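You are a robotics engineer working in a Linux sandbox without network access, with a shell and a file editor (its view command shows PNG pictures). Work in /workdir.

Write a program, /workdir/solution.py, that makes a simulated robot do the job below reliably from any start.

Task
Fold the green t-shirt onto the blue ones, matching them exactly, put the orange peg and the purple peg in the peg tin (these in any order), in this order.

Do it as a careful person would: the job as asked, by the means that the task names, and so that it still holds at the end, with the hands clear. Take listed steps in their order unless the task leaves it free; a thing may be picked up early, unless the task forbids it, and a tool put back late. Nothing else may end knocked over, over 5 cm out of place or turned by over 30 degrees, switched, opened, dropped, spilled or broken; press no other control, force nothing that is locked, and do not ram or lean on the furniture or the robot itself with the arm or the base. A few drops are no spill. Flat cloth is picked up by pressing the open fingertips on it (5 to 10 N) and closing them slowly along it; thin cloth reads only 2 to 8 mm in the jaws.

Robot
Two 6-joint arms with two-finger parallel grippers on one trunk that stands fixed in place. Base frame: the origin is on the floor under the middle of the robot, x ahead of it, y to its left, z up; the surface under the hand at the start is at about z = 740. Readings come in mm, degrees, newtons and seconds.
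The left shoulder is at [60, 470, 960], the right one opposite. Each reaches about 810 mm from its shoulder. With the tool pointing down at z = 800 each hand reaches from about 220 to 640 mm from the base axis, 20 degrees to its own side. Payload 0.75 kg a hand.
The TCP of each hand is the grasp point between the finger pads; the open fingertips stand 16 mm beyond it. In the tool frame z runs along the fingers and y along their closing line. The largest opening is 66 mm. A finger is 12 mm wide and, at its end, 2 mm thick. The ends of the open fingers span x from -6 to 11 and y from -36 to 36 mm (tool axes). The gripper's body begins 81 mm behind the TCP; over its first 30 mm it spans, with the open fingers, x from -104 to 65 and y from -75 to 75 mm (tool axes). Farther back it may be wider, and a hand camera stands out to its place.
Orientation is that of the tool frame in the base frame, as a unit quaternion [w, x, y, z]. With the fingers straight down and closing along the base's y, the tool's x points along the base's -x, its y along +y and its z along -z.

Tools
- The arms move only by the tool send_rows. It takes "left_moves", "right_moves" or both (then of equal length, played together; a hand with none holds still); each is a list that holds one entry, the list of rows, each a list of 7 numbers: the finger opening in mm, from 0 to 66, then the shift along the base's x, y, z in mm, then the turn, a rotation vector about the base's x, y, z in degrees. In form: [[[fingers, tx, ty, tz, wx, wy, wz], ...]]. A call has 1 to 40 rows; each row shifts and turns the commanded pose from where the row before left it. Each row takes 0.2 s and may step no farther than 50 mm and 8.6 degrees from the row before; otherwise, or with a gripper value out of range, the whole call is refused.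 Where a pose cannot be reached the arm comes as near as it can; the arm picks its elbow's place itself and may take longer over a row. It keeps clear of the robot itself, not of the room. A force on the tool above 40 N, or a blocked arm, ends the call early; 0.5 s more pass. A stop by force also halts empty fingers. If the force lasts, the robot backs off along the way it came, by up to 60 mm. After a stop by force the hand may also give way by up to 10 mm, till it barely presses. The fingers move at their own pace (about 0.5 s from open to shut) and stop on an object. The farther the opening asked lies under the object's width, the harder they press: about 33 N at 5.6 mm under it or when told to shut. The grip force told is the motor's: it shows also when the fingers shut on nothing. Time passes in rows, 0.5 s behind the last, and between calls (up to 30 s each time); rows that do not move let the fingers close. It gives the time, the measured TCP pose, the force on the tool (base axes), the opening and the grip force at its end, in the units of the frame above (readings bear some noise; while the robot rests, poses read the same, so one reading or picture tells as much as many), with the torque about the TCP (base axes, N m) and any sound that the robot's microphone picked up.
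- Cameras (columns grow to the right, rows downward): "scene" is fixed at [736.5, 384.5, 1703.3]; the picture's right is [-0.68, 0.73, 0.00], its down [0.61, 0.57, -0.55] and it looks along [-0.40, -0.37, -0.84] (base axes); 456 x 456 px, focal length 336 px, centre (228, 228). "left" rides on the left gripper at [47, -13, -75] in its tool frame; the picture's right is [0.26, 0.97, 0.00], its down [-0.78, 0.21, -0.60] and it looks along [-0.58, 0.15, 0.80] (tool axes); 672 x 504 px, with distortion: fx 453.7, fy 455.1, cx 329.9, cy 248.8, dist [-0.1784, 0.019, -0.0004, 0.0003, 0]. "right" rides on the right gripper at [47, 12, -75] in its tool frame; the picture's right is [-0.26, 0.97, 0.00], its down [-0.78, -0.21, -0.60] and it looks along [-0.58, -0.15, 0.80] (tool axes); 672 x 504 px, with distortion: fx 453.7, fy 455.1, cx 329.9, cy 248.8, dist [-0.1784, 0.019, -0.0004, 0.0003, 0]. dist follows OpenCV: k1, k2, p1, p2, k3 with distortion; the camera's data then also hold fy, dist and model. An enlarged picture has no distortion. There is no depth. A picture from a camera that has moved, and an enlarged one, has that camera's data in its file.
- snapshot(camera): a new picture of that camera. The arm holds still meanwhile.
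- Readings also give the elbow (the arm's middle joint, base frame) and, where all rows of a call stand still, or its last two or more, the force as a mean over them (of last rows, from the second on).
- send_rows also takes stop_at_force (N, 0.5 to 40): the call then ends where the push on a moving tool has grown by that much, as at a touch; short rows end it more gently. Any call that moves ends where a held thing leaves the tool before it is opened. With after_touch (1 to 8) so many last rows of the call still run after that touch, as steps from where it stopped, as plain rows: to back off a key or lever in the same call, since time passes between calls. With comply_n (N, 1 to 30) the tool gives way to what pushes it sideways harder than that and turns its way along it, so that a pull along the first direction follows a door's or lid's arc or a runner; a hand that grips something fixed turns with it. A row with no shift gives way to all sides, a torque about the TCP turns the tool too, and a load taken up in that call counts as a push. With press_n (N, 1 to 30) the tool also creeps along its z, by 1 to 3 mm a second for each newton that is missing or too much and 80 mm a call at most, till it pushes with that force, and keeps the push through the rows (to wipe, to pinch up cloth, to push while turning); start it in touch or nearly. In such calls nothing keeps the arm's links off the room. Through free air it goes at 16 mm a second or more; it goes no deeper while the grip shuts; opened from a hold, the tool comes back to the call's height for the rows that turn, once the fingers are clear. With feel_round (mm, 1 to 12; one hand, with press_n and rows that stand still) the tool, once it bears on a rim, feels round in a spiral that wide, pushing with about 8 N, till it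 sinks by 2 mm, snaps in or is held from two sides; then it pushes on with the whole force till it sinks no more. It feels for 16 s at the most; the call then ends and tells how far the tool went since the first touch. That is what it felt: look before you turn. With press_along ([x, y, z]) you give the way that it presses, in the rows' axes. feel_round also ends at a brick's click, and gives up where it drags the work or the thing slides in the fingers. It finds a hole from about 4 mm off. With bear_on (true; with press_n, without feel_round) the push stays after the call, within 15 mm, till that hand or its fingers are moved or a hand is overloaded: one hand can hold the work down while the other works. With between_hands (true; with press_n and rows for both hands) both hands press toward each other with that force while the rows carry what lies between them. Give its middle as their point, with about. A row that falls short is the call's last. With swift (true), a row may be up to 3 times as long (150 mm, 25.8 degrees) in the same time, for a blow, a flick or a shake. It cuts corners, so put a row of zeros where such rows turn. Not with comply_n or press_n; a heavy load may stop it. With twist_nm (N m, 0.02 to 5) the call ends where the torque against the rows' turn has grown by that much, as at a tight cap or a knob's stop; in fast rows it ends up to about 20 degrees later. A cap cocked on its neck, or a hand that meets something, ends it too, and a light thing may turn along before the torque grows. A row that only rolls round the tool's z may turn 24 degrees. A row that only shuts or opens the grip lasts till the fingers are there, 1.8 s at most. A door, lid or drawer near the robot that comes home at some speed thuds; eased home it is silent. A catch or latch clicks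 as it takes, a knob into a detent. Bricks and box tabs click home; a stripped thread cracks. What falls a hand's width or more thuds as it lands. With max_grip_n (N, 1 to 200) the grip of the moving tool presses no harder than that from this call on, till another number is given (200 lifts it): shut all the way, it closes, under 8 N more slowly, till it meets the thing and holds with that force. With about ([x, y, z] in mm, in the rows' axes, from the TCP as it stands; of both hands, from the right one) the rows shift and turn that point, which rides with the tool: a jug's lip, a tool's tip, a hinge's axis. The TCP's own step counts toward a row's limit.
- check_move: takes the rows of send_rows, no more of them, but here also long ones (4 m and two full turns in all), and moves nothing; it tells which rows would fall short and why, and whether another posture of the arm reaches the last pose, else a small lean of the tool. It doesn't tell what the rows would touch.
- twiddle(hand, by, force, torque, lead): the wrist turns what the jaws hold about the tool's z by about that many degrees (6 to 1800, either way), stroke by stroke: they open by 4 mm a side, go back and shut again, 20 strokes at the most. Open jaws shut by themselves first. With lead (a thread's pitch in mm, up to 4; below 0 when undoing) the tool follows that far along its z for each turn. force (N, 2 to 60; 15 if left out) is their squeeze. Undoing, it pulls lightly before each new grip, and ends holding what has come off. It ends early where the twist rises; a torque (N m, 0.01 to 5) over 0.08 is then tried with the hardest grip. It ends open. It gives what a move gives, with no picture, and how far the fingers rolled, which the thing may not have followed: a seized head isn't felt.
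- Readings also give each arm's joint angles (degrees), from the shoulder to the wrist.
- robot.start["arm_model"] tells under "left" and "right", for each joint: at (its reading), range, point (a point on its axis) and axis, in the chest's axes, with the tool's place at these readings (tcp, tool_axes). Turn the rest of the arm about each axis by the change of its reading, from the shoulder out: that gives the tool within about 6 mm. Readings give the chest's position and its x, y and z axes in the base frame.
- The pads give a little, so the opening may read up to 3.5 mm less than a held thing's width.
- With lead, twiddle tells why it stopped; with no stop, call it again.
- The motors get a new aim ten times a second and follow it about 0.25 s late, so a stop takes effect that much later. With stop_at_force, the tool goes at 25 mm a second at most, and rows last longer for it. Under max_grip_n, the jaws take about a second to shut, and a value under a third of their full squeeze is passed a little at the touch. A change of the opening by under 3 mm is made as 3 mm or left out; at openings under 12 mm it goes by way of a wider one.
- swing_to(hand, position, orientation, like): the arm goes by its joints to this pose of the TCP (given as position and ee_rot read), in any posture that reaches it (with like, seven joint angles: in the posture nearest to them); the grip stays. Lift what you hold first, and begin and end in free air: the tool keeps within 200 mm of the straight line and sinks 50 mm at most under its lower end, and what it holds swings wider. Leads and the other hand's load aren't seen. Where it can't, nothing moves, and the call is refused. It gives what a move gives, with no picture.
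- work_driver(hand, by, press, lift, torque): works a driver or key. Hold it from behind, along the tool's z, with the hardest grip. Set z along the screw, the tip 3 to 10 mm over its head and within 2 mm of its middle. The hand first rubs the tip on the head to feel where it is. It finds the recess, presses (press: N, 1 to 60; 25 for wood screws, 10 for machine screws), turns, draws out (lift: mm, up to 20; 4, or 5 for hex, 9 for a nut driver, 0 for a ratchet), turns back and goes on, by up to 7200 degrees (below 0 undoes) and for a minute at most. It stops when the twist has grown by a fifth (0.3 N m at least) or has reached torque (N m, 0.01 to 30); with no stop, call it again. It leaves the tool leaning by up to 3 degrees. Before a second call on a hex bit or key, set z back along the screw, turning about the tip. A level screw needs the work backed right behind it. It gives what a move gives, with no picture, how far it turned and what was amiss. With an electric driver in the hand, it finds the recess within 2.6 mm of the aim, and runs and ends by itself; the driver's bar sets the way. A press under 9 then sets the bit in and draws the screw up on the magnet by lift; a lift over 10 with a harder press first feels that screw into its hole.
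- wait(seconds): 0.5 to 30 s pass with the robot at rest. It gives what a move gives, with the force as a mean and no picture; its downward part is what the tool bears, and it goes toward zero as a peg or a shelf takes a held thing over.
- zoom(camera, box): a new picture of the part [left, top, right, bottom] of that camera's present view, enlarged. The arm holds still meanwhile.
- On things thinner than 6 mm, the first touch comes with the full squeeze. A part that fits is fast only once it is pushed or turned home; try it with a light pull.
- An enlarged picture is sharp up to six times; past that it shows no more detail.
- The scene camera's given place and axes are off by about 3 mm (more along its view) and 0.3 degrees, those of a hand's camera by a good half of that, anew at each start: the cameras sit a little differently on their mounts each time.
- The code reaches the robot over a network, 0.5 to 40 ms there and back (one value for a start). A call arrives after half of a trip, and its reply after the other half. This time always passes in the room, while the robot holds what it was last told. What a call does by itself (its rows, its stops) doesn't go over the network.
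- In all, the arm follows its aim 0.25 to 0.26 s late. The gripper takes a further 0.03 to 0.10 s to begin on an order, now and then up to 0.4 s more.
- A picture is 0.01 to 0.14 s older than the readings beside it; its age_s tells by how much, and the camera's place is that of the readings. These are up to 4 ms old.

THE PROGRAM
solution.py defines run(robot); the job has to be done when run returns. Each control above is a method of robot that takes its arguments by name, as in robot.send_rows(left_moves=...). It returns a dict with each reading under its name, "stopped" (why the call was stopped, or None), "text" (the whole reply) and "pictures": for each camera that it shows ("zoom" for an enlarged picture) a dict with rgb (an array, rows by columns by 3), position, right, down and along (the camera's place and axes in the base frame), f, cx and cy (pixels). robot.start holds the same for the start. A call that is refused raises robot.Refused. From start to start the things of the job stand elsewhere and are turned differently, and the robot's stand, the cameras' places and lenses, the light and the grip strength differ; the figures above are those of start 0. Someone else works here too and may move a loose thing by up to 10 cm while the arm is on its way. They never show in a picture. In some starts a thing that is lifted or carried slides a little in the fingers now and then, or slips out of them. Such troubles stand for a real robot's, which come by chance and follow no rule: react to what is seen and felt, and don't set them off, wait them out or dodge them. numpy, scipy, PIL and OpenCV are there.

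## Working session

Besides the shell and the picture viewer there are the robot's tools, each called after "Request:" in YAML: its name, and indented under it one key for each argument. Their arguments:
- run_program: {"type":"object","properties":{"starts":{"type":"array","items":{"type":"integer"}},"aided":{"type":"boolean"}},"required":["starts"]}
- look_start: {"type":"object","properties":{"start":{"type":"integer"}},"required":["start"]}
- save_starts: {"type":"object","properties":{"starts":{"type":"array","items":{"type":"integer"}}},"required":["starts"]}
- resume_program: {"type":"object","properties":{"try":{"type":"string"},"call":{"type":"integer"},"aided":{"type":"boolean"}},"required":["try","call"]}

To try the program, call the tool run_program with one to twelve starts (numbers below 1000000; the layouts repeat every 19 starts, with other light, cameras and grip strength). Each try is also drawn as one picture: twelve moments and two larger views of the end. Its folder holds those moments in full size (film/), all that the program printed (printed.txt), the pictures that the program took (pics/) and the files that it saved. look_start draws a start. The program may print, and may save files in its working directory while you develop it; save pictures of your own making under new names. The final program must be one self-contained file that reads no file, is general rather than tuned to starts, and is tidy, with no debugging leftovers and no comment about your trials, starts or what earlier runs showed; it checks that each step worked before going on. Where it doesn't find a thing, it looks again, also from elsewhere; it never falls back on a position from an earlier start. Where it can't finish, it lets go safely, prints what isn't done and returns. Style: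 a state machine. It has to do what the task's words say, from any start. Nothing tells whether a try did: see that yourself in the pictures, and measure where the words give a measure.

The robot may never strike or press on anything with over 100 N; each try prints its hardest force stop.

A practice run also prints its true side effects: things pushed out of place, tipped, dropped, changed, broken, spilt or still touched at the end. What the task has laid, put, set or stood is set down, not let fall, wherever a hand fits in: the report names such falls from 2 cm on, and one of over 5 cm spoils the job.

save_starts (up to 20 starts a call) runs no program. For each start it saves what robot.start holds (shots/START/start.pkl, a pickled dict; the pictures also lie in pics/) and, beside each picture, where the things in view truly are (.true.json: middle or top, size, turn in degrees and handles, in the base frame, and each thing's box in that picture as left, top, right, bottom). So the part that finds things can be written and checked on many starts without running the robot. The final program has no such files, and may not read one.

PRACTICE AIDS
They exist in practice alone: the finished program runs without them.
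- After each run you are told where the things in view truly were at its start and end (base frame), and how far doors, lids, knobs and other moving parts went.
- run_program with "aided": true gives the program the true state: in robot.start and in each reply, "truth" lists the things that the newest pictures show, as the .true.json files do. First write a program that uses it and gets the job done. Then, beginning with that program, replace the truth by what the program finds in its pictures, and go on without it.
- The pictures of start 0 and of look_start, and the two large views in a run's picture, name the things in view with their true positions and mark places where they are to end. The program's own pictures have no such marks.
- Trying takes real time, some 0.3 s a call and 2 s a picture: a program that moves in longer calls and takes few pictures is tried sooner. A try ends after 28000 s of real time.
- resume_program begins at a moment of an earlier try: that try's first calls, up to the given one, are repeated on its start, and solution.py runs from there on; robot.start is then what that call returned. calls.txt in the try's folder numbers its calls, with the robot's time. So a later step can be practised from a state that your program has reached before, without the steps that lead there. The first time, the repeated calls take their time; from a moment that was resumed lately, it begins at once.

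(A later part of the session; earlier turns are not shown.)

```bash
cd /workdir && ls dev runs && wc -l dev/*.py
```

```text
dev:
e.py
fake.py
hook.py
kin.py
lay.py
lib.py
lib0.py
main.py
mk.sh
multi.py
off.py
p1_base.py
p2_see.py
p3_move.py
p4_job.py
show.py
view.py
vv.py

runs:
002_start0
003_start12
004_start9
005_start12
005_start9
006_start17
006_start8
006_start9
007_start7
008_start7
009_start7
010_start26
010_start45
010_start64
010_start7
011_start102
011_start26
011_start45
011_start64
011_start7
011_start83
012_start83
013_start102
013_start26
013_start45
013_start64
013_start7
013_start83
014_start159
014_start178
014_start197
014_start216
014_start235
014_start254
014_start273
014_start292
015_start26
015_start45
015_start64
015_start7
     2 dev/e.py
    31 dev/fake.py
    94 dev/hook.py
    25 dev/kin.py
    14 dev/lay.py
   267 dev/lib.py
     8 dev/lib0.py
   989 dev/main.py
    13 dev/multi.py
    15 dev/off.py
    89 dev/p1_base.py
   265 dev/p2_see.py
   246 dev/p3_move.py
   389 dev/p4_job.py
     8 dev/show.py
    34 dev/view.py
    11 dev/vv.py
  2500 total
```

```bash
cd /workdir && cat dev/p1_base.py dev/p2_see.py
```

```text
"""Fold the green t-shirt onto the pile of blue ones, then put both pegs in the tin.

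Lengths are in mm and angles in degrees, in the robot's base frame unless said otherwise.
"""
from collections import Counter
from dataclasses import dataclass
from enum import Enum, auto

import cv2
import numpy as np
from scipy.optimize import least_squares
from scipy.spatial.transform import Rotation

TABLE = 740.0
UP = np.array([0.0, 0.0, 1.0])
SIDE = {"left": 1, "right": -1}
BODY_FRONT, BODY_HEIGHTS = 180.0, (776.0, 840.0)  # the robot's trunk overhangs the table


class Trouble(Exception):
    """The job cannot be carried on."""


# ---------------------------------------------------------------- geometry

def way(angle):
    """The level unit vector at this angle from the base's x."""
    return np.array([np.cos(np.radians(angle)), np.sin(np.radians(angle)), 0.0])


def bearing(vector):
    return float(np.degrees(np.arctan2(vector[1], vector[0])))


def wrap(angle, period=360):
    return (angle + period / 2) % period - period / 2


def spot(x, y, height=0.0):
    return np.array([x, y, TABLE + height])


def tilt(lean, toward):
    """The rotation that swings downward fingers by lean toward a direction."""
    return Rotation.from_rotvec(np.radians(lean) * way(toward - 90))


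def fingers_down(yaw=0.0, lean=0.0, toward=0.0):
    """Fingers pointing down and closing across the direction yaw, then leaned."""
    return tilt(lean, toward) * Rotation.from_euler("yz", [180, yaw], degrees=True)


@dataclass
class Frame:
    """A thing's own axes on the table: u along its yaw, v to the left of that."""
    x: float
    y: float
    yaw: float

    def at(self, u, v, height=0.0):
        return spot(self.x, self.y, height) + u * way(self.yaw) + v * way(self.yaw + 90)

    def axes(self):
        return np.array([way(self.yaw)[:2], way(self.yaw + 90)[:2]])

    def to_base(self, points):
        return np.asarray(points) @ self.axes() + (self.x, self.y)

    def to_own(self, points):
        return (np.asarray(points)[..., :2] - (self.x, self.y)) @ self.axes().T

    def shifted(self, by):
        return Frame(self.x + by[0], self.y + by[1], self.yaw)


def from_polygon(points, polygon):
    """For each point: how far it lies outside a clockwise polygon, and the nearest side's way."""
    sides = np.roll(polygon, -1, axis=0) - polygon
    lengths = np.linalg.norm(sides, axis=1) + 1e-9
    ways = sides / lengths[:, None]
    offsets = np.asarray(points, float)[:, None, :2] - polygon
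    along = np.clip((offsets * ways).sum(-1), 0, lengths)
    gaps = np.linalg.norm(offsets - along[..., None] * ways, axis=-1)
    across = ways[:, 0] * offsets[..., 1] - ways[:, 1] * offsets[..., 0]
    nearest = (gaps - 1e-6 * np.abs(across)).argmin(1)
    each = np.arange(len(offsets))
    return np.copysign(gaps[each, nearest], across[each, nearest]), ways[nearest]


# ---------------------------------------------------------------- the things' shapes

SHIRT_LENGTH = 451.0
SHIRT_MIDDLE = 235.0
NECK = [(440, 65), (451, 54), (440, 35), (434, 12)]
OPEN_SIDE = [(0, 166.5), (264, 167), (247, 203), (337, 258), (346, 252), (409, 140)]
FOLDED_LENGTH, FOLDED_WIDTH = 229.0, 189.0


def mirrored(left, right=None):
    """A clockwise outline from its left half, listed from back to front."""
    return np.array(left + [(u, -v) for u, v in reversed(right or left)], float)


@dataclass
class Solid:
    """A thing whose outline, in its own frame, stands between two heights."""
    outline: np.ndarray
    low: float
    high: float
    grounds: tuple = ("wood",)

    @property
    def size(self):
        return np.ptp(self.outline, axis=0)


PILE = Solid(mirrored([(-112, 72), (-100, 85), (82, 88), (95, 62), (106, 50), (97, 22)]), 7, 36)
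TIN = Solid(mirrored([(-64, 35), (-57, 42), (57, 42), (64, 35)]), 4, 45)
PEG = Solid(mirrored([(-43, 7.5), (43, 7.5)]), 3, 13, ("wood", "green", "blue"))


def folded_side(start, near, far):
    """A side folded in: where it starts, and its half width there and at the shoulder."""
    return [(start, near), (440 - (far - 65) * 0.42, far)]


def shirt_shape(left, right):
    """The shirt's outline in its own frame: u from the hem to the collar."""
    return mirrored(left + NECK, right + NECK)


# ---------------------------------------------------------------- seeing

def project(picture, points):
    """The pixels at which points show in a picture (far outside it if they don't)."""
    rays = np.asarray(points, float) - picture["position"]
    depth = np.maximum(rays @ picture["along"], 1e-3)
    x, y = rays @ picture["right"] / depth, rays @ picture["down"] / depth
    if picture.get("dist") is not None:
        k1, k2, p1, p2, k3 = picture["dist"]
        r2 = np.minimum(x * x + y * y, 1.6)
        gain = 1 + r2 * (k1 + r2 * (k2 + r2 * k3))
        x, y = (x * gain + 2 * p1 * x * y + p2 * (r2 + 2 * x * x),
                y * gain + 2 * p2 * x * y + p1 * (r2 + 2 * y * y))
    return np.stack([picture["cx"] + picture["f"] * x,
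                     picture["cy"] + picture.get("fy", picture["f"]) * y], -1)


def around(point, reach):
    """A square region of the table: (least x, most x, least y, most y)."""
    return point[0] - reach, point[0] + reach, point[1] - reach, point[1] + reach


def distance_to(mask):
    return cv2.distanceTransform(np.uint8(~mask), cv2.DIST_L2, 3)


class TopView:
    """A picture redrawn from straight above, a pixel to the mm, and sorted by colour."""

    def __init__(self, picture, region, height):
        self.eye = np.asarray(picture["position"], float)
        self.z = TABLE + height
        x, y = np.mgrid[region[0]:region[1], region[2]:region[3]]
        self.corner = np.array([region[0], region[2]])
        pixels = np.float32(project(picture, np.dstack([x, y, np.full(x.shape, self.z)])) - 0.5)
        size = np.array(picture["rgb"].shape[1::-1])
        seen = ((pixels > 1) & (pixels < size - 2)).all(-1)
        for z in BODY_HEIGHTS:
            seen &= x + (self.eye[0] - x) * max(z - self.z, 0) / (self.eye[2] - self.z) > BODY_FRONT
        pixels = np.clip(pixels, 0, size - 1).astype(np.float32)
        self.rgb = cv2.remap(picture["rgb"], pixels, None, cv2.INTER_LINEAR)
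        smooth = cv2.GaussianBlur(np.float32(self.rgb) / 255, (0, 0), 1.0)
        hue, depth, light = cv2.split(cv2.cvtColor(smooth, cv2.COLOR_RGB2HSV))
        hue = (hue + 25) % 360 - 25

        def tint(low, high, least_depth, least_light):
            return seen & (hue > low) & (hue < high) & (depth > least_depth) & (light > least_light)

        lit_wood = tint(24, 66, 0.2, 0.42)

        def of_wood(values, otherwise):
            return np.median(values[lit_wood]) if lit_wood.any() else otherwise

        redness = np.log((smooth[..., 0] + 0.02) / (smooth[..., 1] + 0.02))
        ruddy = redness > of_wood(redness, 0.2) + 0.19
        usual = of_wood(depth, 0.4)
        self.colour = {
            "green": tint(72, 165, 0.25, 0.09),
            "blue": tint(195, 240, 0.24, 0.07),
            "purple": tint(250, 335, 0.22, 0.12),
            "red": tint(-25, 14, 0.45, 0.12),
            "orange": tint(5, 36, 0.45, 0.2) & ruddy,
            "wood": tint(13, 66, 0.55 * usual, 0.42) | tint(13, 66, 0.8 * usual, 0.16),
        }

    def patches(self, colour, least_area):
        """The patches of a colour, holes filled, the largest first."""
        mask = cv2.morphologyEx(np.uint8(self.colour[colour]), cv2.MORPH_OPEN, np.ones((3, 3)))
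        mask = cv2.morphologyEx(mask, cv2.MORPH_CLOSE, np.ones((5, 5)))
        rims = cv2.findContours(mask, cv2.RETR_EXTERNAL, cv2.CHAIN_APPROX_NONE)[0]
        rims = sorted((r for r in rims if cv2.contourArea(r) >= least_area),
                      key=cv2.contourArea, reverse=True)
        return [cv2.drawContours(np.zeros_like(mask), [r], -1, 1, -1) > 0 for r in rims]

    def points(self, mask):
        return np.argwhere(mask) + self.corner

    def rim(self, patch, grounds=("wood",)):
        """Points where a patch truly ends: not where the robot or the picture's edge cuts it."""
        ground = np.any([self.colour[g] for g in grounds], axis=0) & ~patch
        ground = cv2.morphologyEx(np.uint8(ground), cv2.MORPH_OPEN, np.ones((4, 4))) > 0
        to_patch, to_ground = distance_to(patch), distance_to(ground)
        own = to_patch <= to_ground
        return self.points(own & (distance_to(~own) < 1.2) & (to_ground < 7))[::3].astype(float)

    def silhouette(self, solid, frame):
        """The outline that a solid has in this view: each side from its foot or from its top."""
        corners = frame.to_base(solid.outline)
        ends = np.stack([corners, np.roll(corners, -1, axis=0)], 1) - self.eye[:2]
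        (ax, ay), (bx, by) = ends.transpose(1, 2, 0)
        height = np.where(ay * bx > ax * by, solid.high, solid.low)
        scale = (self.eye[2] - self.z) / (self.eye[2] - TABLE - height)
        return (self.eye[:2] + ends * scale[:, None, None]).reshape(-1, 2)


@dataclass
class Fit:
    """An outline laid over rim points."""
    values: np.ndarray  # x, y, yaw and whatever else was left free
    share: float        # of the points that lie on the outline
    hold: float         # mm of rim that fix it in its loosest direction

    @property
    def frame(self):
        return Frame(*self.values[:3])


def fit_outline(points, outline, guesses, near=6.0):
    """Lay outline(*values) over the points from each guess; all its sides may shrink a little."""
    if len(points) < 12:
        return Fit(np.array(guesses[0], float), 0.0, 0.0)
    every = 1 + len(points) // 250
    points = points[::every]

    def misses(values, guess):
        gaps = from_polygon(points, outline(*values[:-1]))[0] - values[-1]
        return np.r_[gaps, 0.02 * (values[:-1] - guess), [0.15 * values[-1]] * 100]

    results = []
    for guess in guesses:
        values = np.r_[guess, 0.0]
        for scale in (4 * near, near / 2):
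            result = least_squares(misses, values, loss="cauchy", f_scale=scale,
                                   max_nfev=30, args=(guess,))
            values = result.x
        results.append(result)
    best = min(results, key=lambda result: result.cost).x
    gaps, ways = from_polygon(points, outline(*best[:-1]))
    on = ways[np.abs(gaps - best[-1]) < near]
    return Fit(best[:-1], len(on) / len(points), 3 * every * np.linalg.eigvalsh(on.T @ on)[0])


def see_solid(view, colour, solid, yaws=None):
    """The frame of a solid of this colour, or None. Without yaws it may lie any way."""
    length, width = solid.size
    for patch in view.patches(colour, length * width / 4)[:4]:
        points = view.points(patch)
        if len(points) > 3.5 * length * width:
            continue
        axis = bearing(np.linalg.eigh(np.cov(points.T))[1][:, 1])
        guesses = [(*(points.mean(0) + shift * way(yaw)[:2]), yaw)
                   for yaw in yaws or (axis, axis + 45, axis + 90, axis + 135) for shift in (-20, 20)]
        fit = fit_outline(view.rim(patch, solid.grounds),
                          lambda *v: view.silhouette(solid, Frame(*v)), guesses, min(7, width / 3.5))
        if fit.share > 0.6 and fit.hold > width / 4:
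            return Frame(*fit.values[:2], wrap(fit.values[2], 180))
    return None


def see_peg(view, colour):
    return see_solid(view, colour, PEG)


def see_pile(view):
    return see_solid(view, "blue", PILE, yaws=(-15, 15))


def see_tin(view):
    return see_solid(view, "red", TIN)


def shirt_rim(view):
    patches = view.patches("green", 1500)
    return view.rim(np.any(patches, axis=0), ("wood", "blue")) if patches else np.zeros((0, 2))


def see_open_shirt(view):
    """The frame of the shirt while it lies open, or None."""
    points = shirt_rim(view)
    if len(points) < 100:
        return None
    shape = shirt_shape(OPEN_SIDE, OPEN_SIDE)
    middle = (points.min(0) + points.max(0)) / 2
    guesses = [(*(middle - SHIRT_MIDDLE * way(yaw)[:2]), yaw) for yaw in (-20, 0, 20)]
    fit = fit_outline(points, lambda *v: Frame(*v).to_base(shape), guesses)
    return fit.frame if fit.share > 0.6 and fit.hold > 100 else None


@dataclass
class Shirt:
    """The shirt as it lies: its frame and the outline of each side."""
    frame: Frame
    sides: dict

    def outline(self):
        return self.frame.to_base(shirt_shape(self.sides["left"], self.sides["right"]))

    def edge(self, hand, u):
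        """The v of a folded side's edge at u."""
        return SIDE[hand] * float(np.interp(u, *zip(*self.sides[hand])))

    def centre(self, u):
        return (self.edge("left", u) + self.edge("right", u)) / 2

    def width(self, u):
        return self.edge("left", u) - self.edge("right", u)

    @property
    def start(self):
        return self.sides["left"][0][0]


def see_folded(view, guess, folded, halved=False):
    """The shirt with these sides folded in (and its hem up), and how well that outline fits."""
    def build(x, y, yaw, start, *widths):
        sides = {hand: OPEN_SIDE for hand in SIDE}
        for i, hand in enumerate(folded):
            sides[hand] = folded_side(start if halved else 0.0, *widths[2 * i:2 * i + 2])
        return Shirt(Frame(x, y, yaw), sides)

    rest = [SHIRT_LENGTH - FOLDED_LENGTH] + [FOLDED_WIDTH / 2] * 2 * len(folded)
    guesses = [(guess.x + dx, guess.y + dy, guess.yaw, *rest)
               for dx, dy in ((0, 0), (20, 20), (20, -20))]
    fit = fit_outline(shirt_rim(view), lambda *v: build(*v).outline(), guesses, near=8.0)
    return build(*fit.values), fit


def see_shift(view, outline):
    """How far the cloth's edge in a close view lies from where its outline was thought to be."""
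    fit = fit_outline(shirt_rim(view), lambda x, y: outline + (x, y), [(0.0, 0.0)])
    return fit.values if fit.share > 0.5 and np.linalg.norm(fit.values) < 40 else None
```

```bash
cd /workdir && cat dev/p3_move.py
```

```text
# ---------------------------------------------------------------- moving

FINGERTIPS = np.array([0.0, 0.0, 16.0])                 # from the TCP, in tool axes
WRIST_BEHIND_TIPS, WRIST_REACH = 216.0, 584.0
JOINTS = [0, 1, 3, 4, 5, 6]                             # those of the seven readings that move
DEAD_BAND = np.array([0.2, 1.25, 0.9, 0.1, 0.4, 0.1])   # how far each joint trails its command
HAND_CORNERS = np.array([(x, y, z) for z in (-97, -127) for x, y in
                         ((25, 75), (25, -75), (-25, 75), (-25, -75), (65, 0), (-104, 0))])


@dataclass
class Step:
    """Where a hand's fingertips go next; what is left out stays as it is."""
    tip: np.ndarray = None
    turn: Rotation = None
    opening: float = None
    rows: int = 1         # at least so many
    stride: float = 35.0  # mm a row at most


class Arm:
    """One arm: its readings, and rows that allow for its soft, sticking joints."""

    def __init__(self, hand, start):
        model, chest = start["arm_model"][hand], np.array(start["chest position"])
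        self.hand = hand
        self.zero = np.array(model["at"])[JOINTS]
        self.limits = np.array(model["range"])[JOINTS]
        self.pivots = np.array(model["point"])[JOINTS] + chest
        self.axes = np.array(model["axis"])[JOINTS]
        self.axes /= np.linalg.norm(self.axes, axis=1)[:, None]
        self.tcp = np.array(model["tcp"]) + chest
        self.tool = Rotation.from_matrix(np.array(model["tool_axes"]).T).as_matrix()
        self.shoulder = self.pivots[1]
        self.read(start)
        self.opening = float(np.clip(self.width, 0, 66))
        self.start_afresh()

    def read(self, reply):
        w, x, y, z = reply[self.hand + "_ee_rot"]
        self.turn = Rotation.from_quat([x, y, z, w])
        self.tip = np.array(reply[self.hand + "_position"]) + self.turn.apply(FINGERTIPS)
        self.width = reply[self.hand + "_width"]
        self.push = reply[self.hand + "_wrist_force"][2]
        self.joints = self.solve(self.tip, self.turn,
                                 np.array(reply[self.hand + "_joint angles"])[JOINTS])

    def start_afresh(self):
        """Take the measured pose for the commanded one, as the robot does after a stop."""
        self.aim, self.aim_turn, self.aim_joints = self.tip.copy(), self.turn, self.joints.copy()
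        self.sent, self.sent_turn = self.tip - self.turn.apply(FINGERTIPS), self.turn
        self.slack, self.bias, self.behind = np.zeros(6), np.zeros(6), False

    def forward(self, joints):
        """The TCP, the tool's axes and the Jacobian at these joint angles."""
        turn, shift, axes, pivots = np.eye(3), np.zeros(3), [], []
        own_turns = Rotation.from_rotvec(self.axes * np.radians(joints - self.zero)[:, None])
        for axis, pivot, own in zip(self.axes, self.pivots, own_turns.as_matrix()):
            axes.append(turn @ axis)
            pivots.append(turn @ pivot + shift)
            shift, turn = shift + turn @ (pivot - own @ pivot), turn @ own
        tcp, axes = turn @ self.tcp + shift, np.array(axes)
        return tcp, turn @ self.tool, np.vstack([np.cross(axes, tcp - pivots).T, 200 * axes.T])

    def solve(self, tip, turn, joints):
        """Joint angles for a pose of the fingertips, found from these on."""
        goal, goal_axes = tip - turn.apply(FINGERTIPS), turn.as_matrix()
        for _ in range(30):
            tcp, axes, jacobian = self.forward(joints)
            miss = np.r_[goal - tcp, 200 * Rotation.from_matrix(goal_axes @ axes.T).as_rotvec()]
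            if np.linalg.norm(miss) < 0.1:
                break
            step = np.degrees(np.linalg.solve(jacobian.T @ jacobian + 25 * np.eye(6),
                                              jacobian.T @ miss))
            joints = joints + step * min(1, 15 / np.abs(step).max())
            joints = np.clip(joints, self.limits[:, 0] + 3, self.limits[:, 1] - 3)
        return joints

    def heading(self, tip):
        return bearing(tip - self.shoulder)

    def within_reach(self, tip, turn):
        """The turn, leaned away from the shoulder as far as it takes to reach tip."""
        for lean in range(0, 56):
            leaned = tilt(lean, self.heading(tip)) * turn
            wrist = tip - leaned.apply([0, 0, WRIST_BEHIND_TIPS])
            if np.linalg.norm(wrist - self.shoulder) <= WRIST_REACH:
                return leaned
        raise Trouble(f"the {self.hand} hand cannot reach {np.round(tip)}")

    def give(self):
        """By how many mm a newton of downward push bends the arm at its aim."""
        return (np.linalg.norm((self.aim - self.shoulder)[:2]) / 550) ** 3

    def row(self, tip, turn, opening):
        """The row that takes the fingertips on to this pose."""
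        joints = self.solve(tip, self.within_reach(tip, turn), self.aim_joints)
        self.slack = np.clip(self.slack + (joints - self.aim_joints) / 0.4, -1, 1)
        self.aim, self.aim_turn, self.aim_joints, self.opening = tip, turn, joints, opening
        tcp, axes, _ = self.forward(joints + DEAD_BAND * self.slack + self.bias)
        shift = tcp - self.sent
        twist = (Rotation.from_matrix(axes) * self.sent_turn.inv()).as_rotvec(degrees=True)
        excess = max(np.linalg.norm(shift) / 49.5, np.linalg.norm(twist) / 8.5, 1)
        shift, twist, self.behind = shift / excess, twist / excess, excess > 1
        self.sent = self.sent + shift
        self.sent_turn = Rotation.from_rotvec(twist, degrees=True) * self.sent_turn
        return [float(value) for value in (opening, *shift, *twist)]

    def rows_needed(self, step):
        far = 0 if step.tip is None else np.linalg.norm(step.tip - self.aim)
        angle = 0 if step.turn is None else np.degrees((step.turn * self.aim_turn.inv()).magnitude())
        return int(np.ceil(max(step.rows, far / step.stride, angle / 7)))

    def rows(self, step, count):
        tip, turn, opening = self.aim, self.aim_turn, self.opening
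        shift = np.zeros(3) if step.tip is None else step.tip - tip
        twist = np.zeros(3) if step.turn is None else (step.turn * turn.inv()).as_rotvec()
        widening = 0 if step.opening is None else step.opening - opening
        return [self.row(tip + t * shift, Rotation.from_rotvec(t * twist) * turn, opening + t * widening)
                for t in np.arange(1, count + 1) / count]

    def note_press(self):
        """A press has moved the command: it now lies below the touch by the arm's give."""
        sunk = UP * (self.tip[2] - max(self.push - 3, 0) * self.give() - self.aim[2])
        self.aim, self.sent = self.aim + sunk, self.sent + sunk
        self.aim_joints = self.solve(self.aim, self.within_reach(self.aim, self.aim_turn),
                                     self.aim_joints)

    def hides(self, tip, eye, points):
        """The share of the points that the arm would hide from eye, pointing down at tip."""
        out, wrist = way(self.heading(tip)), tip + WRIST_BEHIND_TIPS * UP
        span = wrist - self.shoulder
        apart = np.linalg.norm(span)
        rise = (UP * (span @ out) - out * span[2]) / apart
        elbow = self.shoulder + span / 2 + rise * np.sqrt(max(303 ** 2 - apart ** 2 / 4, 0))
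        parts = [(p, 60) for a, b in ((self.shoulder, elbow), (elbow, wrist))
                 for p in np.linspace(a, b, 7)]
        parts += [(tip + 35 * UP, 50), (tip + 120 * UP, 95), (tip + 125 * UP + 80 * out, 55)]
        rays = (points - eye) / np.linalg.norm(points - eye, axis=1)[:, None]
        return np.any([np.linalg.norm(np.cross(rays, p - eye), axis=1) < r for p, r in parts], 0).mean()


def clears_body(tip, turn):
    """Whether the gripper keeps off the robot's trunk in this pose."""
    corners = tip + turn.apply(HAND_CORNERS)
    return not np.any((corners[:, 0] < BODY_FRONT + 18) & (corners[:, 2] < BODY_HEIGHTS[1] + 18))


class Rig:
    """Both arms and the cameras."""

    def __init__(self, robot):
        self.robot = robot
        self.scene = robot.start["pictures"]["scene"]
        self.arm = {hand: Arm(hand, robot.start) for hand in SIDE}

    def play(self, paths, settle=False, press=None):
        """Play a list of steps for each hand. False if the robot stopped early.

        With settle, the miss at the end, in free air, is allowed for in later moves.
        With press, the tool keeps pushing down with that many newtons.
        """
        arms = [self.arm[hand] for hand in paths]
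        rows = {arm.hand: [] for arm in arms}
        for steps in zip(*paths.values()):
            count = max(arm.rows_needed(step) for arm, step in zip(arms, steps))
            for arm, step in zip(arms, steps):
                rows[arm.hand] += arm.rows(step, count)
        while any(arm.behind for arm in arms):
            for arm in arms:
                rows[arm.hand] += arm.rows(Step(), 1)
        options = {"press_n": press, "press_along": [0, 0, -1]} if press else {}
        for first in range(0, len(rows[arms[0].hand]), 40):
            moves = {hand + "_moves": [own[first:first + 40]] for hand, own in rows.items()}
            reply = self.robot.send_rows(**moves, **options)
            for arm in self.arm.values():
                arm.read(reply)
            if reply["stopped"]:
                for arm in arms:
                    arm.start_afresh()
                return False
        for arm in arms:
            if press:
                arm.note_press()
            elif settle:
                arm.bias += 0.7 * np.clip(arm.aim_joints - arm.joints, -2, 2)
        return True

    def move(self, hand, *steps, **options):
        return self.play({hand: steps}, **options)

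    def travel(self, hand, tip, turn, opening=None, height=110.0):
        """Go over everything on the table to a pose in free air."""
        arm = self.arm[hand]
        level = max(TABLE + height, min(arm.aim[2], tip[2]))
        steps = []
        if np.linalg.norm((tip - arm.aim)[:2]) > 60:
            if arm.aim[2] < level - 5:
                steps.append(Step(np.r_[arm.aim[:2], level]))
            over = np.r_[tip[:2], max(level, tip[2])]
            steps += self.swing(arm, steps[0].tip if steps else arm.aim, over, turn)
        steps.append(Step(tip, turn, opening, rows=2, stride=25))
        if not self.move(hand, *steps, settle=True):
            raise Trouble(f"the {hand} arm was stopped on its way")

    @staticmethod
    def swing(arm, start, end, turn):
        """Steps along a line that turn the wrist the way its range allows."""
        def split(rotation):
            along = rotation.apply([0, 0, 1])
            lean = tilt(np.degrees(np.arccos(min(-along[2], 1))), bearing(along))
            return lean.as_rotvec(), bearing((lean.inv() * rotation).apply([-1, 0, 0]))

        (lean0, yaw0), (lean1, yaw1) = split(arm.aim_turn), split(turn)
        yaw0, yaw1 = (arm.heading(p) + wrap(yaw - arm.heading(p)) for p, yaw in ((start, yaw0), (end, yaw1)))
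        count = 1 + int(abs(yaw1 - yaw0) // 60)
        return [Step(start + t * (end - start), Rotation.from_rotvec(lean0 + t * (lean1 - lean0))
                     * fingers_down(yaw0 + t * (yaw1 - yaw0)), stride=45)
                for t in np.arange(1, count + 1) / count]

    def park(self, region, hands=tuple(SIDE)):
        """Raise the hands to their own sides, where they hide least of a region."""
        points = np.array([spot(x, y, 10) for x in np.linspace(*region[:2], 9)
                           for y in np.linspace(*region[2:], 9)])
        for hand in hands:
            arm = self.arm[hand]
            places = [arm.shoulder - 20 * UP + reach * way(SIDE[hand] * angle)
                      for angle in (-45, -20, 0, 20, 45) for reach in (330, 430)]
            place = min(places, key=lambda p: arm.hides(p, self.scene["position"], points)
                        + np.linalg.norm(p - arm.aim) / 15000)
            if np.linalg.norm(place - arm.aim) > 1:
                self.travel(hand, place, fingers_down(arm.heading(place)))

    def scene_view(self, region, height):
        corners = project(self.scene, [spot(x, y, height) for x in region[:2] for y in region[2:]])
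        size = np.array(self.scene["rgb"].shape[1::-1])
        low, high = np.clip(corners.min(0), 0, size), np.clip(corners.max(0), 0, size)
        half = np.clip((high - low).max(), 60, size.min()) / 2
        middle = np.clip((low + high) / 2, half, size - half)
        box = [int(edge) for edge in (*(middle - half), *(middle + half))]
        return TopView(self.robot.zoom(camera="scene", box=box)["pictures"]["zoom"], region, height)

    def hand_view(self, hand, region, height):
        return TopView(self.robot.snapshot(camera=hand)["pictures"][hand], region, height)
```

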